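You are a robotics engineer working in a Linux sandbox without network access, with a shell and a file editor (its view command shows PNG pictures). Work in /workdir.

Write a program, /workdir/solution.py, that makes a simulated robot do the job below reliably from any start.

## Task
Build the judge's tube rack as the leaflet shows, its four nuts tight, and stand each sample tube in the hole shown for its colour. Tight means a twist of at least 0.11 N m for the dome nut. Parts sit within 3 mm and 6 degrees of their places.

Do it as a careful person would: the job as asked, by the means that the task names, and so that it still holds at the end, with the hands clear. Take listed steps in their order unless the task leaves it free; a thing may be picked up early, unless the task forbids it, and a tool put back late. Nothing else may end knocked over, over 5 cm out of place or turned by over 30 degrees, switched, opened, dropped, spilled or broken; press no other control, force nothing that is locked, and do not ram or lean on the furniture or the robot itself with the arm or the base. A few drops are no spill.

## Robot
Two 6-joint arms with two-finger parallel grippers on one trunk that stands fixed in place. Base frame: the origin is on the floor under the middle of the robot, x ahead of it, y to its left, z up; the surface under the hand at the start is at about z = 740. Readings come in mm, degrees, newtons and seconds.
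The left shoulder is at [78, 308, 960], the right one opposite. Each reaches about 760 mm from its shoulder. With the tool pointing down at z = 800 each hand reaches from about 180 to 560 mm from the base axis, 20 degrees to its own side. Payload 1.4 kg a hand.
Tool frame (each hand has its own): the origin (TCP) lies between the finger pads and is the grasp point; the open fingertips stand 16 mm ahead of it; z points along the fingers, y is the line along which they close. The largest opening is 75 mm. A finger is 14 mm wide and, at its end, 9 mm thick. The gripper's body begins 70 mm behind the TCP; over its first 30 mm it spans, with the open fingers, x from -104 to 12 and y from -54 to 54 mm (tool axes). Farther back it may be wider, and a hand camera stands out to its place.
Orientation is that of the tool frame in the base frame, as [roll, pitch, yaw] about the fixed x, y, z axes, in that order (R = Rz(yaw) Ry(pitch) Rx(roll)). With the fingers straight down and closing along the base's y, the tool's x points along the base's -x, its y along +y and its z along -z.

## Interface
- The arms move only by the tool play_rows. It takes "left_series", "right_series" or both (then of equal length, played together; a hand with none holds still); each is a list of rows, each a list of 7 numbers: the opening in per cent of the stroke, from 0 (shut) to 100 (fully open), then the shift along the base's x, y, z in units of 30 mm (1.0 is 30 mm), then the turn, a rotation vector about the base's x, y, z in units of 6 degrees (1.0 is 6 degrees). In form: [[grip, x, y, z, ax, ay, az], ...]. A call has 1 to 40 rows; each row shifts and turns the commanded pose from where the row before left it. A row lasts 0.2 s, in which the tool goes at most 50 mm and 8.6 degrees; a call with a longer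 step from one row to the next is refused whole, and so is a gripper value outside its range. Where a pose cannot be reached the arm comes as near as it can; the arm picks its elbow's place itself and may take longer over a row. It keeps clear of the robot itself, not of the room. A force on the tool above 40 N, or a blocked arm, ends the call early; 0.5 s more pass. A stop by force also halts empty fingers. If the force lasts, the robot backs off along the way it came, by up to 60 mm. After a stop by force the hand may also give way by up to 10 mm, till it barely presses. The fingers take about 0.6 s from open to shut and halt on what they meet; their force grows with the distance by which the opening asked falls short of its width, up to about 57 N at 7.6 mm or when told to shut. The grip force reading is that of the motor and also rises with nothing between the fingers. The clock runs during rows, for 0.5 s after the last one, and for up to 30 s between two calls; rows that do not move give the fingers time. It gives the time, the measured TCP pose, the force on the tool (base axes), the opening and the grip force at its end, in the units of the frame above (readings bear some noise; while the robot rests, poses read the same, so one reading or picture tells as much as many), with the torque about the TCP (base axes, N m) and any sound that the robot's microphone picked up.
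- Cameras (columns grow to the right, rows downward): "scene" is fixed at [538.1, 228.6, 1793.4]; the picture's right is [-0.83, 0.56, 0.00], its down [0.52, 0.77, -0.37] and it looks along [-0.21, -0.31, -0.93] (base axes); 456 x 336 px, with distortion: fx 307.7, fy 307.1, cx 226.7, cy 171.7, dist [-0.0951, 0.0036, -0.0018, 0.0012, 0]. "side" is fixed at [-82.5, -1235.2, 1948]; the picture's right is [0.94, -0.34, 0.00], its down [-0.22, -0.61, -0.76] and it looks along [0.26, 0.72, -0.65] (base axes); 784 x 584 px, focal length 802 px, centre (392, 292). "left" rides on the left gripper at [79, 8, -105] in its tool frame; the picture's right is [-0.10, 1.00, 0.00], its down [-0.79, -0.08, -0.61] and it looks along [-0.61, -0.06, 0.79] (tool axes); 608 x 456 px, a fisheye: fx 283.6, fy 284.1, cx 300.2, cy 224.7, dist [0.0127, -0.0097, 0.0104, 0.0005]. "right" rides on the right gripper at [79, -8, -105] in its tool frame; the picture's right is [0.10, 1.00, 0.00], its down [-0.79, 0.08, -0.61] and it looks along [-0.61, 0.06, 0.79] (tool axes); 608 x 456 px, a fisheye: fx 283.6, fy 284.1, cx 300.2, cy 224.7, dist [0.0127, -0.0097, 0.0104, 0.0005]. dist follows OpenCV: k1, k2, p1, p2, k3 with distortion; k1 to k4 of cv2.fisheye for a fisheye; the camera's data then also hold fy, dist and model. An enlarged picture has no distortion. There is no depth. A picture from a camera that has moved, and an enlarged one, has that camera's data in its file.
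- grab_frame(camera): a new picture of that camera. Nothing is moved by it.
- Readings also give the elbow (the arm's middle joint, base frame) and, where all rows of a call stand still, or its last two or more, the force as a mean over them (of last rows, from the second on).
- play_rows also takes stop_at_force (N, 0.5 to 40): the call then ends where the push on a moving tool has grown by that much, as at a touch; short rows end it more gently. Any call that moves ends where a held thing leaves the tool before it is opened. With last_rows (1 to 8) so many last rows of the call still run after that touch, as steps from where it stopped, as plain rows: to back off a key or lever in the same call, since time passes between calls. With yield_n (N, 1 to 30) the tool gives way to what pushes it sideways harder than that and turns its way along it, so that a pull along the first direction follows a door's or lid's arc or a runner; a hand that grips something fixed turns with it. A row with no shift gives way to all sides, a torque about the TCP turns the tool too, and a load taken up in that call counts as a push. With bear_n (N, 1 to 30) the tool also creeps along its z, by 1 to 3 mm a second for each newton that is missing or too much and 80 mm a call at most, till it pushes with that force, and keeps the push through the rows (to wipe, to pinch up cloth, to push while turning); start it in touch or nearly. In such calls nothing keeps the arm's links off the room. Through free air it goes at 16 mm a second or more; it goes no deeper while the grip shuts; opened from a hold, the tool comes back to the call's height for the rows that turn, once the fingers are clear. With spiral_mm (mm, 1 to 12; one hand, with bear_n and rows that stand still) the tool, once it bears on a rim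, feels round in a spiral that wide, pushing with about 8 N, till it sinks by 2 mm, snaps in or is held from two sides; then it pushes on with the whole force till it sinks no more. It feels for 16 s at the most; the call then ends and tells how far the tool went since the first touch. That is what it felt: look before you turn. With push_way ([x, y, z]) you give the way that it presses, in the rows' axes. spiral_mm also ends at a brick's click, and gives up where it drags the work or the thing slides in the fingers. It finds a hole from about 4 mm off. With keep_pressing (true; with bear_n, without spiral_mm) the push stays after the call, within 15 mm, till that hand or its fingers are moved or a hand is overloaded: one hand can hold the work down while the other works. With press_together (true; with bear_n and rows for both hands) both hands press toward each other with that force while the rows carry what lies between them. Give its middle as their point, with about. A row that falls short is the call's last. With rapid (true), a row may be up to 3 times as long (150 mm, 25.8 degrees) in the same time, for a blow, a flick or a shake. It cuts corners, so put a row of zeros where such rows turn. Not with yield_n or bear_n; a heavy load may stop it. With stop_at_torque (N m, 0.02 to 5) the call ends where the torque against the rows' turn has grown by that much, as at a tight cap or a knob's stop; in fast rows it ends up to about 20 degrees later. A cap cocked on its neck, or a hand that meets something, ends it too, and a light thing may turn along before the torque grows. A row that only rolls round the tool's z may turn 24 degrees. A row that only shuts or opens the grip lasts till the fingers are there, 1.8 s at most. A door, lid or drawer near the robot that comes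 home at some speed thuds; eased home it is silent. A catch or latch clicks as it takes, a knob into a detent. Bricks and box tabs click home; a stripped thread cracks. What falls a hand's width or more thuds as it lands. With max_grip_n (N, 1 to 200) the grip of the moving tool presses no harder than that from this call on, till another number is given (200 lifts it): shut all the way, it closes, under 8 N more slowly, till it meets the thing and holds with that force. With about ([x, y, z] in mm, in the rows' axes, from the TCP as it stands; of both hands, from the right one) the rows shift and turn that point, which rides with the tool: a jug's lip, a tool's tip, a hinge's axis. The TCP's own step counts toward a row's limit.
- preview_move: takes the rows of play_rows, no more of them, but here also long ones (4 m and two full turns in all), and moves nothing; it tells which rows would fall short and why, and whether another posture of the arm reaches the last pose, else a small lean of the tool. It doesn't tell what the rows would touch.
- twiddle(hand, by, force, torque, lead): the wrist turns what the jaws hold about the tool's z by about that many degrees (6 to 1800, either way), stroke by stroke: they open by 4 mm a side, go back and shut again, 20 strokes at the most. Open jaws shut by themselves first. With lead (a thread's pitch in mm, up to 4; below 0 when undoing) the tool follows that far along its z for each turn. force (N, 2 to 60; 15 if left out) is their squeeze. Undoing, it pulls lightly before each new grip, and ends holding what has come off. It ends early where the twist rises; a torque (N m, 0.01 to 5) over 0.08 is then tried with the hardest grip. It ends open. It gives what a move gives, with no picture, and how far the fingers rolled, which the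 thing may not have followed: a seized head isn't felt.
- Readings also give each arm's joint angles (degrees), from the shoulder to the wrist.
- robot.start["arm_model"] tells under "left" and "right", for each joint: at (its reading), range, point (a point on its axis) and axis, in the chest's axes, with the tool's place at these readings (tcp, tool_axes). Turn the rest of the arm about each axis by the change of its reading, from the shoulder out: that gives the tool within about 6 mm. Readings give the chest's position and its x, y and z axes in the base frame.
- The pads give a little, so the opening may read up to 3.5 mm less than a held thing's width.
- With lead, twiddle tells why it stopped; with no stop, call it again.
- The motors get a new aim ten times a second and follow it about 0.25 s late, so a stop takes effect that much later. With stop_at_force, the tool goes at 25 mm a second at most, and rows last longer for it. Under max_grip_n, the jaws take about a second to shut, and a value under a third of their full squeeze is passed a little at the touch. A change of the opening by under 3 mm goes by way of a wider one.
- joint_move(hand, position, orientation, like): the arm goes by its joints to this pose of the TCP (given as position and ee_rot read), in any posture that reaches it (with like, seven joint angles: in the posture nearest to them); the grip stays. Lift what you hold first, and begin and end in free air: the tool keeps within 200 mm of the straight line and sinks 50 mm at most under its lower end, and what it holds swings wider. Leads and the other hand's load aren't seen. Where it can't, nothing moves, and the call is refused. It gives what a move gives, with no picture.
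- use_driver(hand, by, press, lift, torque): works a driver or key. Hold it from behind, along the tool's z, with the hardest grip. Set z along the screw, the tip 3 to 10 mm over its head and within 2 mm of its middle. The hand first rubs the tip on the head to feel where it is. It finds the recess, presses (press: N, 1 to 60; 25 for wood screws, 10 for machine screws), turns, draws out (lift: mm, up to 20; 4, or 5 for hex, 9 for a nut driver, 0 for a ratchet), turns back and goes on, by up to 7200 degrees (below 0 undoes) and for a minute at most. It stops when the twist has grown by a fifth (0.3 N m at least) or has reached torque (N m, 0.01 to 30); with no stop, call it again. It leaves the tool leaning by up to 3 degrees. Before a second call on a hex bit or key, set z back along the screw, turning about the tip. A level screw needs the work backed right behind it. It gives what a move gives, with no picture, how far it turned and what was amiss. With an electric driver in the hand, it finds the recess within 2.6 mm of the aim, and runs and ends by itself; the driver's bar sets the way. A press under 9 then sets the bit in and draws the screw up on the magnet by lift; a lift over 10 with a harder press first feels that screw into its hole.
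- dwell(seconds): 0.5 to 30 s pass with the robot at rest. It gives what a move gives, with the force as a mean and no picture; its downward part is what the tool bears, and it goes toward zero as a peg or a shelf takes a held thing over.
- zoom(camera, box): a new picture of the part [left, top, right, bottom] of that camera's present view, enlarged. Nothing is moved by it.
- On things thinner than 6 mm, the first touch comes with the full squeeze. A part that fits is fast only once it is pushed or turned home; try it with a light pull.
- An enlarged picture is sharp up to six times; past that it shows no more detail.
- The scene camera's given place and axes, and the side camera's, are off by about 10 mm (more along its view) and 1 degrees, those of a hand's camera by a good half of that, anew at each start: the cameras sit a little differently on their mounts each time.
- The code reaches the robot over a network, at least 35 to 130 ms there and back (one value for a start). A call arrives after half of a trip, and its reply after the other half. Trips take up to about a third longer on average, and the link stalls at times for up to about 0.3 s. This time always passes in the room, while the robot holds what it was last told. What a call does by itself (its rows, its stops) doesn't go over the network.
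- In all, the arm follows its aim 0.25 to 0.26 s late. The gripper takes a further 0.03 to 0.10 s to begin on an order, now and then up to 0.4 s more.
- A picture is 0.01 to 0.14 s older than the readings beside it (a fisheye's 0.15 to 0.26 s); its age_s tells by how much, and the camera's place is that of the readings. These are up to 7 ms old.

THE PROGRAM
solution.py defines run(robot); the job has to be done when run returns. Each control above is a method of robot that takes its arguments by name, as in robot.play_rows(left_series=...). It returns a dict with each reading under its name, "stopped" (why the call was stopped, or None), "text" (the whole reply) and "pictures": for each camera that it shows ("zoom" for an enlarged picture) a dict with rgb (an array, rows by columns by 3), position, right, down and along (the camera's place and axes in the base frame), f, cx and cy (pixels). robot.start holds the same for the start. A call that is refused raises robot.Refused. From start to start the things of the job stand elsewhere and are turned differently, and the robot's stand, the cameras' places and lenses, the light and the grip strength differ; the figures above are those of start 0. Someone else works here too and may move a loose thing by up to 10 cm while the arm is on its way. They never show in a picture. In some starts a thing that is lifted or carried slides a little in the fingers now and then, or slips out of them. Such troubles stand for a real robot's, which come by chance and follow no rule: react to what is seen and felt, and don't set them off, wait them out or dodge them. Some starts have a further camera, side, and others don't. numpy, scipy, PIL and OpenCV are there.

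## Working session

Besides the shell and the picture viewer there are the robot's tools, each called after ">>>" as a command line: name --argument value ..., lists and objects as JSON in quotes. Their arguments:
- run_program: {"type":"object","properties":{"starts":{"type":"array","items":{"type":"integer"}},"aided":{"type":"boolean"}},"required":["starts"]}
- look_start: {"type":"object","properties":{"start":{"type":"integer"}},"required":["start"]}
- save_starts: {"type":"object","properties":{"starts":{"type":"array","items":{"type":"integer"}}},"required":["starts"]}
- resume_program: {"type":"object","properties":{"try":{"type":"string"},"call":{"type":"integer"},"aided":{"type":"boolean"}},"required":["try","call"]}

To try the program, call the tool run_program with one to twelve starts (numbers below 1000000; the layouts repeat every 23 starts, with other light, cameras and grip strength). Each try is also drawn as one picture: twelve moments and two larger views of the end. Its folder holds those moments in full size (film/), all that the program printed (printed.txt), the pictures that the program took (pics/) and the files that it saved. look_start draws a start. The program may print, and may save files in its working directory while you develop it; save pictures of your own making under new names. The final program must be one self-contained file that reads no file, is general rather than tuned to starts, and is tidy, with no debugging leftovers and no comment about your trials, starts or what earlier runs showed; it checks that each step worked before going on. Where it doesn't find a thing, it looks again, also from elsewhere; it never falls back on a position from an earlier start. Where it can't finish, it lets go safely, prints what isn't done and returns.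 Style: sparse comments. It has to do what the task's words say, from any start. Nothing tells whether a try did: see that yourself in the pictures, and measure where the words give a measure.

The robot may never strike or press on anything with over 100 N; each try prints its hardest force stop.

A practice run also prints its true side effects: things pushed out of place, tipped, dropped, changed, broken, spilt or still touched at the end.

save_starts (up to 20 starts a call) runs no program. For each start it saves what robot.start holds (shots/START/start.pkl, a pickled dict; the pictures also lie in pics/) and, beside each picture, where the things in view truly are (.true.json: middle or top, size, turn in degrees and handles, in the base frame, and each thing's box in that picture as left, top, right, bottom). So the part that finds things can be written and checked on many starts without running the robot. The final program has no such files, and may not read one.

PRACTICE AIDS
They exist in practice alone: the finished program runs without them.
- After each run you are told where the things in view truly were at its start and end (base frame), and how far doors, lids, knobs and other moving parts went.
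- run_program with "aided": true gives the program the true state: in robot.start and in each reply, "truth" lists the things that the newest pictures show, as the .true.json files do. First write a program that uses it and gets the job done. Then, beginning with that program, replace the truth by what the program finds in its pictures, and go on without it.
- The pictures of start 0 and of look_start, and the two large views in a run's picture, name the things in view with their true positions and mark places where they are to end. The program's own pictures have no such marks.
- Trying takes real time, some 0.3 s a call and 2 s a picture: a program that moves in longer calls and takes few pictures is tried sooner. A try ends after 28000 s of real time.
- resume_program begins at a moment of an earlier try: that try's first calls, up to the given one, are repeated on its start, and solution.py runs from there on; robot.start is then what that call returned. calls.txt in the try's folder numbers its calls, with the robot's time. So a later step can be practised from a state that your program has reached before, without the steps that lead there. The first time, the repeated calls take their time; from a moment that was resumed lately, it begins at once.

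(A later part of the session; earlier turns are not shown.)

View /workdir/dev/v.png

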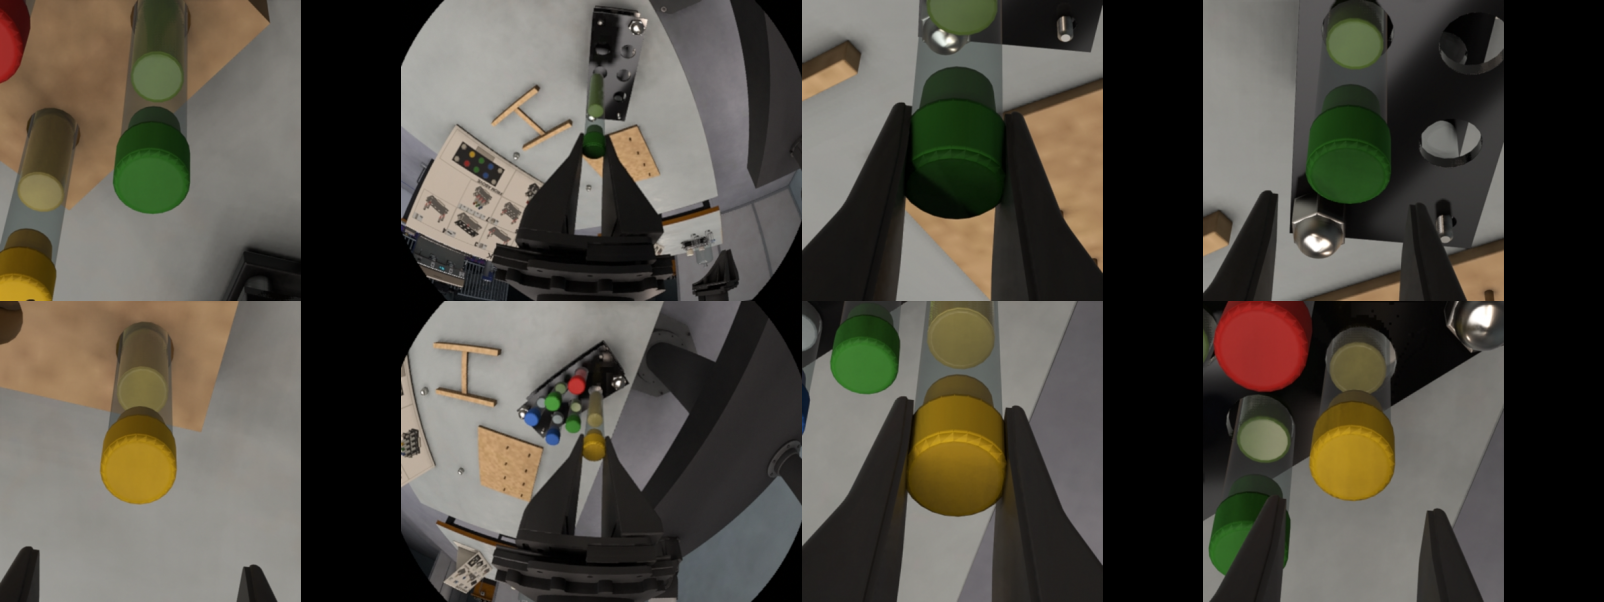

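```bash
cd /workdir; wc src/*.py; cat src/a_geom.py src/b_vision.py
```

```text
   205   1049   7221 src/a_geom.py
   345   2054  15473 src/b_vision.py
   155    793   6768 src/c_hand.py
   139    777   6244 src/d_room.py
   218   1175  10266 src/e_calib.py
   211   1347  10812 src/f_find.py
   169   1013   8703 src/g_scene.py
   334   2440  17361 src/h_plan.py
   465   2554  21700 src/i_work.py
    98    431   4195 src/j_job.py
  2339  13633 108743 total
"""Builds the tube rack and stands the sample tubes in it as the leaflet shows.

Lengths are in mm, angles in radians, poses are 4x4 matrices in the base frame.
"""
import contextlib
import copy
import itertools

import cv2
import numpy as np
from numpy.linalg import inv, norm
from scipy.spatial.transform import Rotation

DEG = np.pi / 180
EX, EY, EZ = np.eye(3)
TABLE = 740.0
MAP_X, MAP_Y = (160, 904), (-620, 682)
SIZES = {"short": (14, 6), "long": (38, 6), "nut": (19, 7.5), "tube": (112, 8.3)}
COUNTS = {"base": 1, "plate": 2, "short": 4, "long": 4, "nut": 4, "tube": 6}


# ---------------------------------------------------------------- geometry

def turn(vector):
    return cv2.Rodrigues(np.array(vector, float))[0]


def turn_vector(R):
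    return Rotation.from_matrix(R[:3, :3]).as_rotvec()


def frame(p=(0, 0, 0), R=None):
    M = np.eye(4)
    M[:3, 3] = p
    if R is not None:
        M[:3, :3] = R
    return M


def flat(p, yaw=0.0):
    return frame(p, turn(EZ * yaw))


def step(x):
    return frame(x[:3], turn(x[3:]))


def unstep(M):
    return np.r_[M[:3, 3], turn_vector(M)]


def apply(M, P):
    return np.asarray(P, float) @ M[:3, :3].T + M[:3, 3]


def shifted(M, d):
    return frame(M[:3, 3] + d, M[:3, :3])


def yaw_of(M):
    return np.arctan2(M[1, 0], M[0, 0])


def wrap(a, period=2 * np.pi):
    return (a + period / 2) % period - period / 2


def unit(v):
    return v / np.maximum(norm(v, axis=-1, keepdims=True), 1e-9)


def cross(a, b):
    a, b = np.asarray(a), np.asarray(b)
    return a[..., [1, 2, 0]] * b[..., [2, 0, 1]] - a[..., [2, 0, 1]] * b[..., [1, 2, 0]]


def adjoint(M):
    A = np.zeros((6, 6))
    A[:3, :3] = A[3:, 3:] = M[:3, :3]
    A[:3, 3:] = cross(M[:3, 3], M[:3, :3].T).T
    return A


def facing(heading, lean=0.0, roll=0.0):
    """Tool axes for fingers that point down and lean toward a heading, away from their camera."""
    return turn(EZ * heading) @ turn(EY * (np.pi - lean)) @ turn(EZ * roll)


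def grid(*axes):
    return np.stack(np.meshgrid(*axes, indexing="ij"), -1).reshape(-1, len(axes))


# ---------------------------------------------------------------- kinematics

LINKS = np.array([(0, 0, 0), (20, 0, 0), (0, 0, 264), (-60, 0, 245), (0, 0, 74), (0, 0, 35)], float)
AXES = (2, 1, 1, 1, 0, 2)
TCP = np.array([44, 0, 131.3])
LOWER = np.array([-140, -88, 2, -88, -88, -118]) * DEG
UPPER = np.array([140, 118, 175, 88, 88, 118]) * DEG
STRAIGHT = np.arctan2(60, 245)
LINK_WEIGHTS = np.array([0, 1.4, 1.0, 0.45, 0.4, 0.7]) * 9.81e-3
LINK_CENTRES = np.array([(0, 0, 0), (0, 0, 132), (-50, 0, 125), (-10, 0, 55), (0, 0, 10), (10, 0, 45)], float)


def chain(root, q, flaws=None):
    """The frames of the six joints and of the tool."""
    M, frames = frame(root), []
    for j in range(6):
        M = M @ (frame(LINKS[j]) if flaws is None else flaws[j]) @ frame(R=turn(np.eye(3)[AXES[j]] * q[j]))
        frames.append(M)
    return frames + [M @ frame(TCP)]


def joints_for(root, M):
    """Joint angles of the ideal arm, elbow up, and by how much the pose is out of its reach."""
    R = M[:3, :3]
    wrist = M[:3, 3] - R @ (TCP + LINKS[5]) - root
    swing = np.arctan2(wrist[1], wrist[0])
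    A = turn(-EZ * swing) @ R
    pitch = np.arctan2(A[0, 2], A[2, 2]) % (2 * np.pi)
    out, up = np.hypot(*wrist[:2]) - 20 - 74 * np.sin(pitch), wrist[2] - 74 * np.cos(pitch)
    upper, fore, span = 264, norm(LINKS[3]), np.hypot(out, up)
    bend = np.arccos(np.clip((span ** 2 - upper ** 2 - fore ** 2) / (2 * upper * fore), -1, 1))
    lift = np.arctan2(out, up) - np.arctan2(fore * np.sin(bend), upper + fore * np.cos(bend))
    q = [swing, lift, bend + STRAIGHT, pitch - lift - bend - STRAIGHT,
         -np.arcsin(np.clip(A[1, 2], -1, 1)), np.arctan2(A[1, 0], A[1, 1])]
    return np.array(q), span - upper - fore


def gravity_torques(frames):
    centres = np.array([apply(F, c) for F, c in zip(frames, LINK_CENTRES)])
    return np.array([cross(LINK_WEIGHTS[j:] @ (centres[j:] - frames[j][:3, 3]), -EZ) @ frames[j][:3, AXES[j]]
                     for j in range(6)])


class ArmModel:
    """Where tool and camera truly are for given joint readings.

    The parameters are a small displacement of each joint and of the camera, and for each joint
    its sag, two terms of uneven gearing and its play.
    """

    def __init__(self, root, mount):
        self.root, self.nominal_mount = root, mount
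        flaws = np.tile([0.4, 0.4, 0.4, 0.1 * DEG, 0.1 * DEG, 0.1 * DEG], (6, 1))
        flaws[0, :5] = 3, 3, 3, 0.5 * DEG, 0.5 * DEG
        flaws[range(6), 3 + np.array(AXES)] = np.array([1, 1.5, 1.5, 2.5, 2.5, 3]) * DEG
        bends = np.array([[0, 0.1, 0.15, 0.4, 0.6, 0.6], [0.2] * 6, [0.2] * 6, [0.05] * 6]) * DEG
        self.spread = np.r_[flaws.ravel(), 3, 3, 6.5, [0.37 * DEG] * 3, bends.ravel()]
        self.usual = np.r_[np.zeros(60), [-0.07 * DEG] * 6]
        self.set(np.zeros(66))

    def set(self, scaled):
        self.scaled = scaled
        x = self.usual + scaled * self.spread
        self.flaws = [frame(LINKS[j]) @ step(x[6 * j:6 * j + 6]) for j in range(6)]
        self.offsets = x[:36].reshape(6, 6)[range(6), 3 + np.array(AXES)]
        self.mount = self.nominal_mount @ step(x[36:42])
        self.bends = x[42:].reshape(4, 6)

    def causes(self, q, slack):
        return np.array([gravity_torques(chain(self.root, q)), np.sin(2 * q), np.cos(2 * q), slack])

    def frames(self, q, causes):
        return chain(self.root, q + np.sum(self.bends * causes, 0), self.flaws)

    def tool(self, q, slack):
        return self.frames(q, self.causes(q, slack))[6]

    def camera(self, q, causes):
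        """The camera's pose, and its motion in its own axes for each scaled parameter."""
        frames = self.frames(q, causes)
        pose = frames[6] @ self.mount
        back = inv(pose)
        before = [frame(self.root)] + frames[:5]
        blocks = [adjoint(back @ F @ flaw) for F, flaw in zip(before, self.flaws)]
        about = np.array([A[:, 3 + axis] for A, axis in zip(blocks, AXES)]).T
        return pose, np.hstack(blocks + [np.eye(6)] + [about * c for c in causes]) * self.spread

    def guess(self, M):
        q, short = joints_for(self.root, M)
        return q - self.offsets, short

    def solve(self, M, slack, q=None):
        """The joint readings that bring the tool to a pose, or None."""
        q = self.guess(M)[0] if q is None else q.copy()
        q[2] = max(q[2], STRAIGHT + 8 * DEG)
        causes = self.causes(q, slack)
        weights = np.array([1, 1, 1, 200, 200, 200])
        for attempt in range(10):
            frames = self.frames(q, causes)
            back = inv(frames[6])
            error = unstep(back @ M) * weights
            if norm(error) < 0.05:
                return q
            J = np.array([adjoint(back @ F)[:, 3 + axis] * weights for F, axis in zip(frames, AXES)]).T
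            q = q + np.clip(np.linalg.solve(J.T @ J + 4 * np.eye(6), J.T @ error), -0.3, 0.3)
            if attempt < 2:
                causes = self.causes(q, slack)
        return None


def joint_room(q):
    """The least angle left to a joint's end or to the straightened elbow."""
    return min((q - LOWER).min(), (UPPER - q).min(), q[2] - STRAIGHT - 3 * DEG)


# ---------------------------------------------------------------- pictures

def sample(image, uv):
    points = uv.reshape(-1, uv.shape[-2], 2).astype(np.float32)
    values = [cv2.remap(image, points[i:i + 30000], None, cv2.INTER_LINEAR, borderMode=cv2.BORDER_REPLICATE)
              for i in range(0, len(points), 30000)]
    return np.concatenate(values).reshape(uv.shape[:-1] + image.shape[2:])


def camera_pose(data):
    U, _, V = np.linalg.svd(np.c_[data["right"], data["down"], data["along"]])
    return frame(data["position"], U @ V)


class Picture:
    def __init__(self, data):
        self.rgb = data["rgb"]
        self.size = np.array(self.rgb.shape[1::-1])
        self.focal = np.array([data["f"], data.get("fy", data["f"])])
        self.centre = np.array([data["cx"], data["cy"]])
        self.lens = np.r_[data["dist"][::-1], 1] if data.get("model") == "fisheye" else None
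        self.pose = camera_pose(data)
        self.cache = {}
        self.free = np.zeros(self.rgb.shape[:2], np.uint8)
        self.free[3:-3, 3:-3] = 1
        if self.lens is not None:
            self.free &= cv2.circle(np.zeros_like(self.free), np.int32(self.centre), 300, 1, -1)

    @property
    def grey(self):
        if "grey" not in self.cache:
            self.cache["grey"] = self.rgb.mean(2, dtype=np.float32)
        return self.cache["grey"]

    def pixels(self, P):
        """Pixels of points given in the camera's axes."""
        if self.lens is None:
            return P[..., :2] / np.maximum(P[..., 2:], 1) * self.focal + self.centre
        r = np.maximum(np.hypot(P[..., 0], P[..., 1]), 1e-9)
        angle = np.arctan2(r, P[..., 2])
        return P[..., :2] * (angle * np.polyval(self.lens, angle ** 2) / r)[..., None] * self.focal + self.centre

    def project(self, P):
        return self.pixels(apply(inv(self.pose), P))

    def rays(self, uv):
        x = (np.asarray(uv, float) - self.centre) / self.focal
        if self.lens is None:
            local = unit(np.concatenate([x, np.ones_like(x[..., :1])], -1))
        else:
            r = angle = np.maximum(norm(x, axis=-1, keepdims=True), 1e-9)
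            for _ in range(5):
                angle = r / np.polyval(self.lens, angle ** 2)
            local = np.concatenate([x * np.sin(angle) / r, np.cos(angle)], -1)
        return local @ self.pose[:3, :3].T

    def at_height(self, uv, z):
        rays = self.rays(uv)
        return self.pose[:3, 3] + rays * (z - self.pose[2, 3]) / np.minimum(rays[..., 2:], -1e-3)

    def shows(self, uv):
        u = np.clip(np.round(uv), 0, self.size - 1).astype(int)
        return self.free[u[..., 1], u[..., 0]] > 0

    def scale(self, point):
        """Pixels to the millimetre at a point."""
        d = point - self.pose[:3, 3]
        return self.focal[0] / (norm(d) if self.lens is not None else max(d @ self.pose[:3, 2], 1))

    def hide(self, points):
        uv = np.clip(self.project(points), -5000, 5000)
        cv2.fillConvexPoly(self.free, cv2.convexHull(np.int32(np.round(uv))), 0)

    def in_colour(self):
        """The same picture, dark where it is colourful."""
        twin = copy.copy(self)
        red, green, blue = cv2.split(self.rgb)
        twin.cache = {"grey": 255 - np.float32(cv2.max(cv2.max(red, green), blue) - cv2.min(cv2.min(red, green), blue))}
        return twin

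    def slopes(self, blur):
        """Directions of the brightness gradient, shortened where it is weak."""
        if self.cache.get("blur") != blur:
            soft = cv2.GaussianBlur(self.grey, (0, 0), blur)
            across, down = [cv2.Sobel(soft, cv2.CV_32F, i, 1 - i, scale=blur * 2.5 / 8) for i in (1, 0)]
            length = np.sqrt(across ** 2 + down ** 2 + 16)
            self.cache.update(blur=blur, slopes=np.int16(1000 * cv2.merge([across / length, down / length])))
        return self.cache["slopes"]


# ---------------------------------------------------------------- outlines
# An outline gives, for the camera's place in the thing's axes, one row for each point of a visible
# edge: the point, the edge's direction, the way outward, and +1 / -1 / 0 for brighter / darker /
# either on that side.

def edge(points, along, outward, sign=0):
    points = np.asarray(points, float).reshape(-1, 3)
    rows = np.empty((len(points), 10))
    rows[:, :3], rows[:, 3:6], rows[:, 6:9], rows[:, 9] = points, along, outward, sign
    return rows


def line_edge(a, b, outward, sign=0, spacing=3.0):
    a, b = np.array(a, float), np.array(b, float)
    n = max(2, round(norm(b - a) / spacing))
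    return edge(a + np.outer((np.arange(n) + 0.5) / n, b - a), unit(b - a), outward, sign)


def circle_edge(centre, radius, count, sign=0):
    a = (np.arange(count) + 0.5) * 2 * np.pi / count
    out = np.c_[np.cos(a), np.sin(a), 0 * a]
    return edge(centre + out * abs(radius), cross(EZ, out), out * np.sign(radius), sign)


def faces_camera(rows, camera):
    return np.sum((camera - rows[:, :3]) * rows[:, 6:9], 1) > 0


def rectangle_edge(x, y, z, sign, spacing=3.0):
    return np.vstack([line_edge((s * x, 1 - y, z), (s * x, y - 1, z), s * EX, sign, spacing) for s in (1, -1)]
                     + [line_edge((1 - x, s * y, z), (x - 1, s * y, z), s * EY, sign, spacing) for s in (1, -1)])


def slab_outline(rows, camera, thickness):
    rows = rows.copy()
    rows[faces_camera(rows, camera), 2] -= thickness
    return rows


def side_edges(camera, centre, radius, low, high, sign=0, spacing=1.5):
    """The two sides of an upright cylinder."""
    d = (camera - centre) * (1, 1, 0)
    if norm(d) < 1.5 * radius:
        return np.zeros((0, 10))
    spread = np.arccos(radius / norm(d))
    outs = [turn(EZ * s * spread) @ unit(d) for s in (1, -1)]
    return np.vstack([line_edge(centre + radius * out + EZ * low, centre + radius * out + EZ * high, out, sign, spacing)
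                      for out in outs])


def ball_edge(camera, centre, radius, count):
    view = unit(camera - centre)
    across = unit(cross(view, EZ + 1e-3 * EX))
    rows = circle_edge(np.zeros(3), radius, count)
    rows[:, :9] = (rows[:, :9].reshape(-1, 3) @ [across, cross(view, across), view]).reshape(-1, 9)
    rows[:, :3] += centre
    return rows


RODS = grid((-63.0, 63.0), (-19.0, 19.0), (0.0,))
HOLES = grid((-32.0, 0.0, 32.0), (-14.5, 14.5), (0.0,))
PEGS = grid((-50.0, 0.0), (-75.0, -25.0, 25.0, 75.0), (0.0,))
BOARD_TOP, BASE_TOP, PLATE_TOP, ROD_TIP = TABLE + 8, TABLE + 11, TABLE + 18, 68.0
SLAB = rectangle_edge(74, 29, 0, 1)
PLATE = np.vstack([SLAB] + [circle_edge(c, -9, 16, 1) for c in HOLES] + [circle_edge(c, -3.25, 8, 1) for c in RODS])
FINGER = np.array([(8.47, 15.64, -35.65), (7.72, 6.88, -12.58), (6.69, 2.73, 16.08), (5.68, 0.22, 16.47),
                   (-6.44, -0.19, 14.01), (-36.08, 1.0, -21.25)])


def board_outline(camera):
    return rectangle_edge(75, 100, 0, 1, 5)


def cap_outline(camera):
    rows = [side_edges(camera, np.zeros(3), 8.5, 99, 111, 1)]
    for z, end_shows in ((98, camera[2] < 98), (112, camera[2] > 112)):
        rim = circle_edge(EZ * z, 8.5, 28, 1)
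        rows.append(rim[faces_camera(rim, camera) != end_shows])
    return np.vstack(rows)


def plate_outline(camera):
    return slab_outline(PLATE, camera, 4)


def label_outline(camera):
    rows = line_edge((-29, -29, -2), (29, -29, -2), EY, -1, 2)
    if camera[1] > -29:
        rows[:, 2] = 0
    return rows


def base_outline(camera):
    rim = slab_outline(SLAB, camera, 8)
    rim = rim[(rim[:, 1] > -28) | (abs(rim[:, 0]) > 42)]
    rods = [side_edges(camera, c, 2.45, 2, ROD_TIP - 2, 0, 6) for c in RODS]
    return np.vstack([rim, label_outline(camera)] + rods)


def tip_outline(camera):
    shoulder = circle_edge(-1.25 * EZ, 2.45, 16)
    return np.vstack([side_edges(camera, np.zeros(3), 2.45, -7, -1.5, 0, 0.8), circle_edge(np.zeros(3), 1.25, 12),
                      shoulder[~faces_camera(shoulder, camera)]])


def spacer_outline(camera, length):
    rows = [side_edges(camera, np.zeros(3), 6, 1, length - 1, 0, length / 9)]
    for z, end_shows in ((0, camera[2] < -10), (length, camera[2] > length + 10)):
        rim = circle_edge(EZ * z, 5.6 if end_shows else 6, 24)
        rows += [rim, circle_edge(EZ * z, -3.8, 14)] if end_shows else [rim[faces_camera(rim, camera)]]
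    return np.vstack(rows)


def nut_outline(camera):
    corners = np.array([turn(EZ * a * DEG)[:, 0] for a in range(0, 360, 60)]) * 8.6
    outs = unit(corners + np.roll(corners, -1, 0))
    shows, rows = outs @ camera > 7.5, []
    for i, (a, b) in enumerate(zip(corners, np.roll(corners, -1, 0))):
        rows += [line_edge(a + EZ * z, b + EZ * z, outs[i], 0, 1.8)
                 for z, end_shows in ((0, camera[2] < 0), (10.2, camera[2] > 10.2)) if end_shows or shows[i]]
        if shows[i] or shows[i - 1]:
            rows.append(line_edge(a + EZ, a + EZ * 9.2, unit(a), 0, 2.5))
    rows, centre = np.vstack(rows), EZ * 11.6
    rays, to_dome = unit(camera - rows[:, :3]), centre - rows[:, :3]
    rows = rows[(np.sum(to_dome * rays, 1) < 0) | (norm(cross(to_dome, rays), axis=1) > 6.9)]
    dome = ball_edge(camera, centre, 6.9, 30)
    return np.vstack([rows, dome[dome[:, 2] > 10.7]])


def finger_outline(opening):
    rows = []
    for s in (1, -1):
        corners = (FINGER + (0, opening / 2, 0)) * (1, s, 1)
        for a, b, outward, spacing in zip(corners, corners[1:], (EY * s, EY * s, EZ, -EY * s, -EY * s), (3, 3, 1.3, 3, 4)):
            rows.append(line_edge(a + 0.1 * (b - a), b + 0.1 * (a - b), outward, 1, spacing))
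    return np.vstack(rows)


def moved_outline(outline, M):
    def moved(camera):
        rows = outline(apply(inv(M), camera)).copy()
        rows[:, :9] = (rows[:, :9].reshape(-1, 3) @ M[:3, :3].T).reshape(-1, 9)
        rows[:, :3] += M[:3, 3]
        return rows
    return moved


OUTLINES = {"board": board_outline, "base": base_outline, "plate": plate_outline, "nut": nut_outline, "tube": cap_outline,
            "slab": lambda camera: slab_outline(SLAB, camera, 5),
            "short": lambda camera: spacer_outline(camera, 14), "long": lambda camera: spacer_outline(camera, 38)}


# ---------------------------------------------------------------- fitting outlines to a picture

def lay_over(picture, pose, rows):
    """Pixels and outward pixel normals of an outline's points."""
    M = inv(picture.pose) @ pose
    uv, ahead, out = picture.pixels(apply(M, rows[:, :3] + 0.05 * np.array([0 * rows[:, :3], rows[:, 3:6], rows[:, 6:9]])))
    normals = unit((ahead - uv)[:, ::-1] * (1, -1))
    return uv, normals * np.where(np.sum(normals * (out - uv), 1) < 0, -1, 1)[:, None]


def seen_from(picture, pose, outline):
    return outline(apply(inv(pose), picture.pose[:3, 3]))


def agreement(slopes, uv, normals, signs):
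    g = sample(slopes, uv) * np.float32(0.001)
    across = np.sum(g * normals, -1)
    along = abs(g[..., 0] * normals[:, 1] - g[..., 1] * normals[:, 0])
    return np.where(signs == 0, abs(across), across * signs) - 0.7 * along


def support(picture, pose, outline, blur=1.0):
    """How well the picture's edges bear an outline out (1 at best), and the share of it that is in view."""
    rows = seen_from(picture, pose, outline)
    uv, normals = lay_over(picture, pose, rows)
    shown = picture.shows(uv)
    if shown.sum() < 8:
        return 0.0, 0.0
    near = uv + normals * np.array([-0.6, 0, 0.6])[:, None, None] * blur
    return agreement(picture.slopes(blur), near, normals, rows[:, 9]).max(0)[shown].mean(), shown.mean()


def slide(picture, poses, outline, reach, blur):
    """The best of some poses once shifted across the view by up to reach (mm), and its score."""
    best = (-1.0, poses[0])
    for pose in poses:
        rows = seen_from(picture, pose, outline)
        rows = rows[::max(1, len(rows) // 90)]
        uv, normals = lay_over(picture, pose, rows)
        n = int(reach * picture.scale(pose[:3, 3]) / blur / 1.3) + 1
        shifts = grid(*[np.arange(-n, n + 1) * blur * 1.3] * 2)
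        moved = uv + shifts[:, None]
        scores = np.mean(agreement(picture.slopes(blur), moved, normals, rows[:, 9]) * picture.shows(moved), 1)
        if scores.max() > best[0]:
            middle = apply(pose, rows[:, :3].mean(0))
            ray = picture.rays(picture.project(middle) + shifts[scores.argmax()])
            best = (scores.max(), shifted(pose, picture.pose[:3, 3] + ray * norm(middle - picture.pose[:3, 3]) - middle))
    return best[1], best[0]


def find_edges(picture, uv, normals, signs, window):
    s = np.arange(-window - 1.5, window + 1.51, 0.5)
    line = uv[:, None] + normals[:, None] * s[:, None]
    sideways = normals[:, None, ::-1] * (1, -1)
    profile = sum(sample(picture.grey, line + sideways * k) for k in (-1, 0, 1)) / 3
    rise = profile[:, 3:] - profile[:, :-3]
    rise = np.where(signs[:, None] == 0, abs(rise), rise * signs[:, None])
    s = (s[3:] + s[:-3]) / 2
    left, here, right = rise[:, :-2], rise[:, 1:-1], rise[:, 2:]
    peaks = np.where((here >= left) & (here > right), np.sqrt(np.maximum(here, 0)), 0) * np.exp(-(s[1:-1] / window) ** 2)
    pick = (np.arange(len(uv)), peaks.argmax(1))
    left, here, right = left[pick], here[pick], right[pick]
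    offset = s[1:-1][pick[1]] + 0.25 * (left - right) / np.minimum(left - 2 * here + right, -1e-6)
    strength = np.where(peaks[pick] > 0, here ** 2 / (here ** 2 + 25), 0)
    return np.where(strength > 0, offset, 0), strength * picture.shows(uv)


def fit(picture, pose, outline, spread, window, expected=None):
    """Draws an outline onto the picture's edges.

    spread tells how far each of the pose's six freedoms (own axes) may stray from the expected pose.
    Returns the pose and what the picture alone tells about these freedoms, as an information matrix.
    """
    expected = pose if expected is None else expected
    prior = 1 / np.maximum(np.array(spread, float) * (1, 1, 1, DEG, DEG, DEG), 1e-5) ** 2
    least = 1.6 if picture.lens is not None else 2.2
    information = np.zeros((6, 6))
    for window in np.geomspace(max(window, least), least, 5):
        rows = seen_from(picture, pose, outline)
        uv, normals = lay_over(picture, pose, rows)
        offsets, strength = find_edges(picture, uv, normals, rows[:, 9], window)
        P = rows[:, :3]
        nudged = picture.pixels(apply(inv(picture.pose) @ pose, P + 0.05 * np.eye(3)[:, None]))
        gradient = np.sum((nudged - uv) * normals, -1).T / 0.05
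        J = np.hstack([gradient, cross(P, gradient)])
        strayed, x = unstep(inv(expected) @ pose), np.zeros(6)
        for width in (window, window / 2, window / 3, window / 3):
            weights = strength / (1 + ((offsets - J @ x) / width) ** 2) ** 2 / (0.45 * window) ** 2
            information = J.T @ (J * weights[:, None])
            x = np.linalg.solve(information + np.diag(prior), J.T @ (weights * offsets) - prior * strayed)
        pose = pose @ step(x)
    return pose, information


def locate(picture, poses, outline, reach, spread, expected=None):
    """Fits an outline from the best of some poses that may be off by up to reach. Returns its support and pose."""
    blur = max(1.2, round(0.35 * picture.scale(poses[0][:3, 3]), 1), reach * picture.scale(poses[0][:3, 3]) / 30)
    pose = slide(picture, poses, outline, reach, blur)[0]
    pose = fit(picture, pose, outline, spread, 2.5 * blur, expected)[0]
    score, share = support(picture, pose, outline, 1.0 if picture.lens is not None else 1.5)
    return score * min(1, share / 0.25), pose
```

```bash
cd /workdir; cat src/c_hand.py src/d_room.py
```

```text
# ---------------------------------------------------------------- moving one arm

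STROKE = 75.0


class Trouble(Exception):
    """A step did not work as planned."""


def between(A, B, t):
    return frame(A[:3, 3] + (B[:3, 3] - A[:3, 3]) * t, turn(turn_vector(B[:3, :3] @ A[:3, :3].T) * t) @ A[:3, :3])


def apart(A, B):
    return norm(A[:3, 3] - B[:3, 3]), norm(turn_vector(A[:3, :3].T @ B[:3, :3]))


def eased(count):
    """Shares of a way, for rows that set off and arrive gently."""
    steps = np.minimum(1, np.minimum(np.arange(1, count + 3) / 2, np.arange(count + 2, 0, -1) / 3))
    return np.cumsum(steps) / steps.sum()


class Hand:
    def __init__(self, robot, name):
        self.robot, self.name = robot, name
        self.side = 1 if name == "left" else -1
        self.root = np.array([60.0, 300 * self.side, 960])
        mount = frame((79.2, 7.7 * self.side, -104.7), turn(EZ * (90 + 5.6 * self.side) * DEG) @ turn(-EX * 37.75 * DEG))
        self.model = ArmModel(self.root, mount)
        self.slack = np.zeros(6)
        self.grip = STROKE
        self.read(robot.start)
        self.aim = self.reading
        self.lens, self.parked, self.shunned = None, False, []

    def read(self, reply):
        def value(key):
            return np.array(reply[f"{self.name}_{key}"], float)
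        self.reply = reply
        self.reading = frame(value("position"), Rotation.from_euler("xyz", value("ee_rot"), degrees=True).as_matrix())
        self.q = joints_for(self.root, self.reading)[0]
        self.opening, self.force = float(value("opening")), value("contact_force")
        self.twist = value("moment")[2]

    @property
    def tool(self):
        return self.model.tool(self.q, self.slack)

    def joints(self, M):
        q = self.model.solve(M, self.slack)
        if q is None or joint_room(q) < 0:
            raise Trouble("a pose is out of reach")
        return q

    def as_read(self, q):
        return chain(self.root, q)[6]

    def rows(self, poses):
        return {self.name + "_series": [
            [float(v) for v in (100 * self.grip / STROKE, *(B[:3, 3] - A[:3, 3]) / 30,
                                *turn_vector(B[:3, :3] @ A[:3, :3].T) / (6 * DEG))]
            for A, B in zip([self.aim] + poses, poses)]}

    def play(self, poses, still=0, **options):
        """Plays commanded poses, given as they would be read. Returns why the arm stopped, if it did."""
        poses = poses + [poses[-1] if poses else self.aim] * still
        for first in range(0, len(poses), 40):
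            batch = poses[first:first + 40]
            self.read(self.robot.play_rows(**self.rows(batch), **options))
            for moved in np.diff([joints_for(self.root, M)[0] for M in [self.aim] + batch], axis=0):
                self.slack = np.clip(self.slack + moved / (0.25 * DEG), -1, 1)
            stopped = self.reply["stopped"] or ("out of reach" if "out of reach" in self.reply["text"] else None)
            self.aim = self.reading if stopped or options.keys() & {"bear_n", "yield_n"} else batch[-1]
            if stopped:
                return stopped
        return None

    def route(self, waypoints, pace):
        """Commanded poses that lead through joint angles."""
        corners = [joints_for(self.root, self.aim)[0]] + list(waypoints)
        poses = []
        for a, b in zip(corners, corners[1:]):
            trial = [self.as_read(a + (b - a) * t) for t in np.linspace(0, 1, 9)]
            length, angle = 8 * np.max([apart(A, B) for A, B in zip(trial, trial[1:])], 0)
            if length > 0.5 or angle > 0.1 * DEG:
                count = int(max(length / pace, angle / min(8 * DEG, pace * 0.2 * DEG))) + 1
                poses += [self.as_read(a + (b - a) * t) for t in eased(count)]
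        return poses

    def can_play(self, poses):
        sparse = poses[::-1][::len(poses) // 40 + 1][::-1]
        return not poses or "short" not in self.robot.preview_move(**self.rows(sparse))["text"]

    def swing(self, waypoints, pace=45.0, still=2):
        return self.play(self.route(waypoints, pace), still)

    def line(self, goal, pace, still, **options):
        length, angle = apart(self.aim, goal)
        count = int(max(length / pace, angle / min(8 * DEG, pace * 0.4 * DEG))) + 1
        shares = eased(count) if length > 6 else np.arange(1, count + 1) / count
        return self.play([between(self.aim, goal, t) for t in shares], still, **options)

    def glide(self, M, pace=25.0, still=1, **options):
        """Moves straight to a true pose."""
        return self.line(self.as_read(self.joints(M)), pace, still, **options)

    def onward(self, M, pace=10.0, still=1, **options):
        """Moves straight to a true pose, keeping the lead that the command has over the arm."""
        goal = self.as_read(self.joints(M))
        ahead = frame(self.aim[:3, 3] + goal[:3, 3] - self.reading[:3, 3], goal[:3, :3] @ self.reading[:3, :3].T @ self.aim[:3, :3])
        return self.line(ahead, pace, still, **options)

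    def feel(self, M, force=10):
        """Moves straight toward a pose till something is in the way. Returns the distance left."""
        left = np.inf
        while self.onward(M, 10, stop_at_force=force):
            before, left = left, apart(self.tool, M)[0]
            if before - left < 1.2:
                return left
        return 0.0

    def trim(self, M, tolerance=0.5, tries=3):
        for _ in range(tries):
            length, angle = apart(self.tool, M)
            if length < tolerance and angle < 0.5 * DEG:
                break
            self.onward(M)

    def fingers(self, opening, force=None, still=2):
        self.grip = float(np.clip(opening, 0, STROKE))
        self.play([], still, **({} if force is None else {"max_grip_n": force}))

    def picture(self, data):
        picture = Picture(data)
        picture.q, picture.causes = self.q, self.model.causes(self.q, self.slack)
        picture.hand, picture.opening = self, self.opening
        picture.tool = self.tool
        picture.pose = picture.tool @ self.model.mount
        return picture

    def look(self):
        picture = self.picture(self.robot.grab_frame(camera=self.name)["pictures"][self.name])
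        self.lens = copy.copy(picture)
        return picture

    def zoom(self, point, radius):
        """An enlarged picture of what lies within a radius of a point."""
        self.lens.pose = self.tool @ self.model.mount
        size = int(np.clip(2 * radius * self.lens.scale(point), 100, 400))
        left, top = np.clip(np.round(self.lens.project(point) - size / 2), 0, self.lens.size - size)
        box = [int(v) for v in (left, top, left + size, top + size)]
        return self.picture(self.robot.zoom(camera=self.name, box=box)["pictures"]["zoom"])


# ---------------------------------------------------------------- room to move

def box_points(low, high, spacing):
    points = grid(*[np.linspace(a, b, int((b - a) / spacing) + 2) for a, b in zip(low, high)])
    return points[np.any((points == low) | (points == high), 1)]


def finger_points():
    rows = []
    for z in np.r_[16:-20:-2.5, -20:-70:-5]:
        back = np.interp(z, (-58, 14), (-104, -6.5))
        front = np.interp(z, (-70, -36, 16), (12, 8.5, 7))
        thick = np.interp(z, (-62, 16), (29, 6))
        rows.append(box_points((back, 0, z), (front, thick, z), 3.5 if z > -20 else 7))
    return np.unique(np.vstack(rows), axis=0)


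FINGER_POINTS = finger_points()
CAMERA_POINTS = apply(frame((90.5, 8, -127), turn(-EY * 37.75 * DEG)),
                      np.vstack([box_points((-11, -9, -11), (11, 9, 11), 5), box_points((-4, -7, 11), (10, 7, 22), 5)]))
BODY_POINTS = np.vstack([box_points((-104, -54, -100), (12, 54, -70), 9), box_points((-80, -38, -170), (-8, 38, -100), 14),
                         box_points((-10, -8, -140), (80, 14, -120), 8), CAMERA_POINTS])
WRIST_POINTS = box_points((-100, -36, -30), (40, 36, 110), 18)
FOREARM_POINTS = box_points((-95, -42, 0), (-20, 42, 280), 22)


def hand_points(opening):
    finger = FINGER_POINTS + (0, opening / 2, 0)
    return np.vstack([finger, finger * (1, -1, 1)])


def arm_points(hand, q, opening, load=None, tool=None):
    """Points on the fingers, and on the rest of hand and forearm with what the hand holds."""
    frames = hand.model.frames(q, np.zeros((4, 6)))
    tool = frames[6] if tool is None else tool
    rest = [apply(tool, BODY_POINTS * (1, hand.side, 1)), apply(frames[3], WRIST_POINTS), apply(frames[2], FOREARM_POINTS)]
    if load is not None:
        rest.append(apply(tool, load))
    return apply(tool, hand_points(opening)), np.vstack(rest)


class Relief:
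    """How high things stand over each spot of the table."""
    CELL, CORNER, SHAPE = 2.0, np.array([-120.0, -800.0]), (800, 600)

    def __init__(self):
        self.z = np.full(self.SHAPE, TABLE, np.float32)
        self.widened = {}
        self.block(grid((-100, 158), (-440, 440)), 900)

    def cells(self, points):
        return (np.asarray(points)[..., :2] - self.CORNER) / self.CELL

    def block(self, points, top):
        cover = np.zeros(self.SHAPE, np.uint8)
        cv2.fillConvexPoly(cover, cv2.convexHull(np.int32(np.round(self.cells(points) * 16))), 1, shift=4)
        np.maximum(self.z, np.float32(top), out=self.z, where=cover > 0)

    def post(self, centre, radius, top):
        self.block(circle_edge(np.r_[centre[:2], 0], radius, 16), top)

    def height(self, points, margin=0):
        if margin not in self.widened:
            n = 2 * round(margin / self.CELL) + 1
            self.widened[margin] = cv2.dilate(self.z, cv2.getStructuringElement(cv2.MORPH_ELLIPSE, (n, n)))
        i = np.clip(np.round(self.cells(points)), 0, np.array(self.SHAPE[::-1]) - 1).astype(int)
        return self.widened[margin][i[..., 1], i[..., 0]]

    def room(self, points):
        """How far points are from all that stands on the table."""
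        if "room" not in self.widened:
            self.widened["room"] = cv2.distanceTransform(np.uint8(self.z <= TABLE), cv2.DIST_L2, 5) * self.CELL
        return self.height(points, "room")

    def headroom(self, points, margin):
        return np.min(points[:, 2] - self.height(points, margin))


MARGINS = (14, 6, 2, 0)


def clearance(hand, q, relief, opening, load=None, tool=None, close=False):
    """The widest of the margins that the arm keeps to all around it, or -1. At close work they count sideways only."""
    fingers, rest = arm_points(hand, q, opening, load, tool)
    if q[2] > 130 * DEG:
        local = apply(inv(chain(hand.root, q)[1]), rest[:len(BODY_POINTS)])
        if np.hypot(local[:, 0], local[:, 1]).min() < 58:
            return -1
    for margin in MARGINS:
        above = 0.8 * margin * (margin > 6 and not close)
        if relief.headroom(fingers, margin) > above and relief.headroom(rest, margin + 4 * (margin < 6)) > 3 - 2 * close + above:
            return margin
    return -1


def ways(hand, goal, relief, opening, load=None):
    """Yields lists of waypoints that lead clear to the goal's joint angles, the simplest first."""
    start, known = hand.q, {}
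    ends = [(hand.as_read(q)[:3, 3], min(2, clearance(hand, q, relief, opening, load))) for q in (start, goal)]

    def free(a, b):
        key = (a.tobytes(), b.tobytes())
        if key not in known:
            count = int(abs(b - a) @ (500, 500, 400, 250, 200, 120) / 22) + 2
            known[key] = all(roomy(a + (b - a) * t) for t in sorted(np.linspace(0, 1, count), key=lambda t: abs(t - 0.5)))
        return known[key]

    def roomy(q):
        tip = hand.as_read(q)[:3, 3]
        needed = min([MARGINS[0]] + [margin for place, margin in ends if norm(tip - place) < 45])
        return joint_room(q) > 0 and clearance(hand, q, relief, opening, load) >= needed

    def lifted(q, angle):
        return q - np.array([0, 1, -0.3, 0, 0, 0]) * angle * DEG

    lifts = sorted(itertools.product((0, 6, 12, 20, 32), repeat=2), key=lambda pair: sum(pair) + max(pair))
    tucked = np.array([0, -5, 105, 60, 0, 0]) * DEG
    for detour in (0, 1, 2):
        for first, last in lifts:
            a, b = lifted(start, first), lifted(goal, last)
            middle = [[], [(a + b) / 4 + np.r_[(a + b)[0] / 4, tucked[1:] / 2]],
                      [np.r_[a[0], tucked[1:]], np.r_[b[0], tucked[1:]]]][detour]
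            path = [start, a] + middle + [b, goal]
            if all(free(p, q) for p, q in zip(path, path[1:])):
                yield path[1:]


def travel(hand, M, relief, load=None, pace=45.0):
    """Takes the hand through free air to a true pose. Returns why the arm stopped, if it did."""
    for path in itertools.islice(ways(hand, hand.joints(M), relief, max(hand.grip, hand.opening), load), 6):
        poses = hand.route(path, pace)
        if hand.can_play(poses):
            stopped = hand.play(poses, 2)
            if load is None and apart(hand.aim, hand.reading)[0] > 6:
                hand.aim = hand.reading
            return stopped
    raise Trouble("there is no clear way")
```

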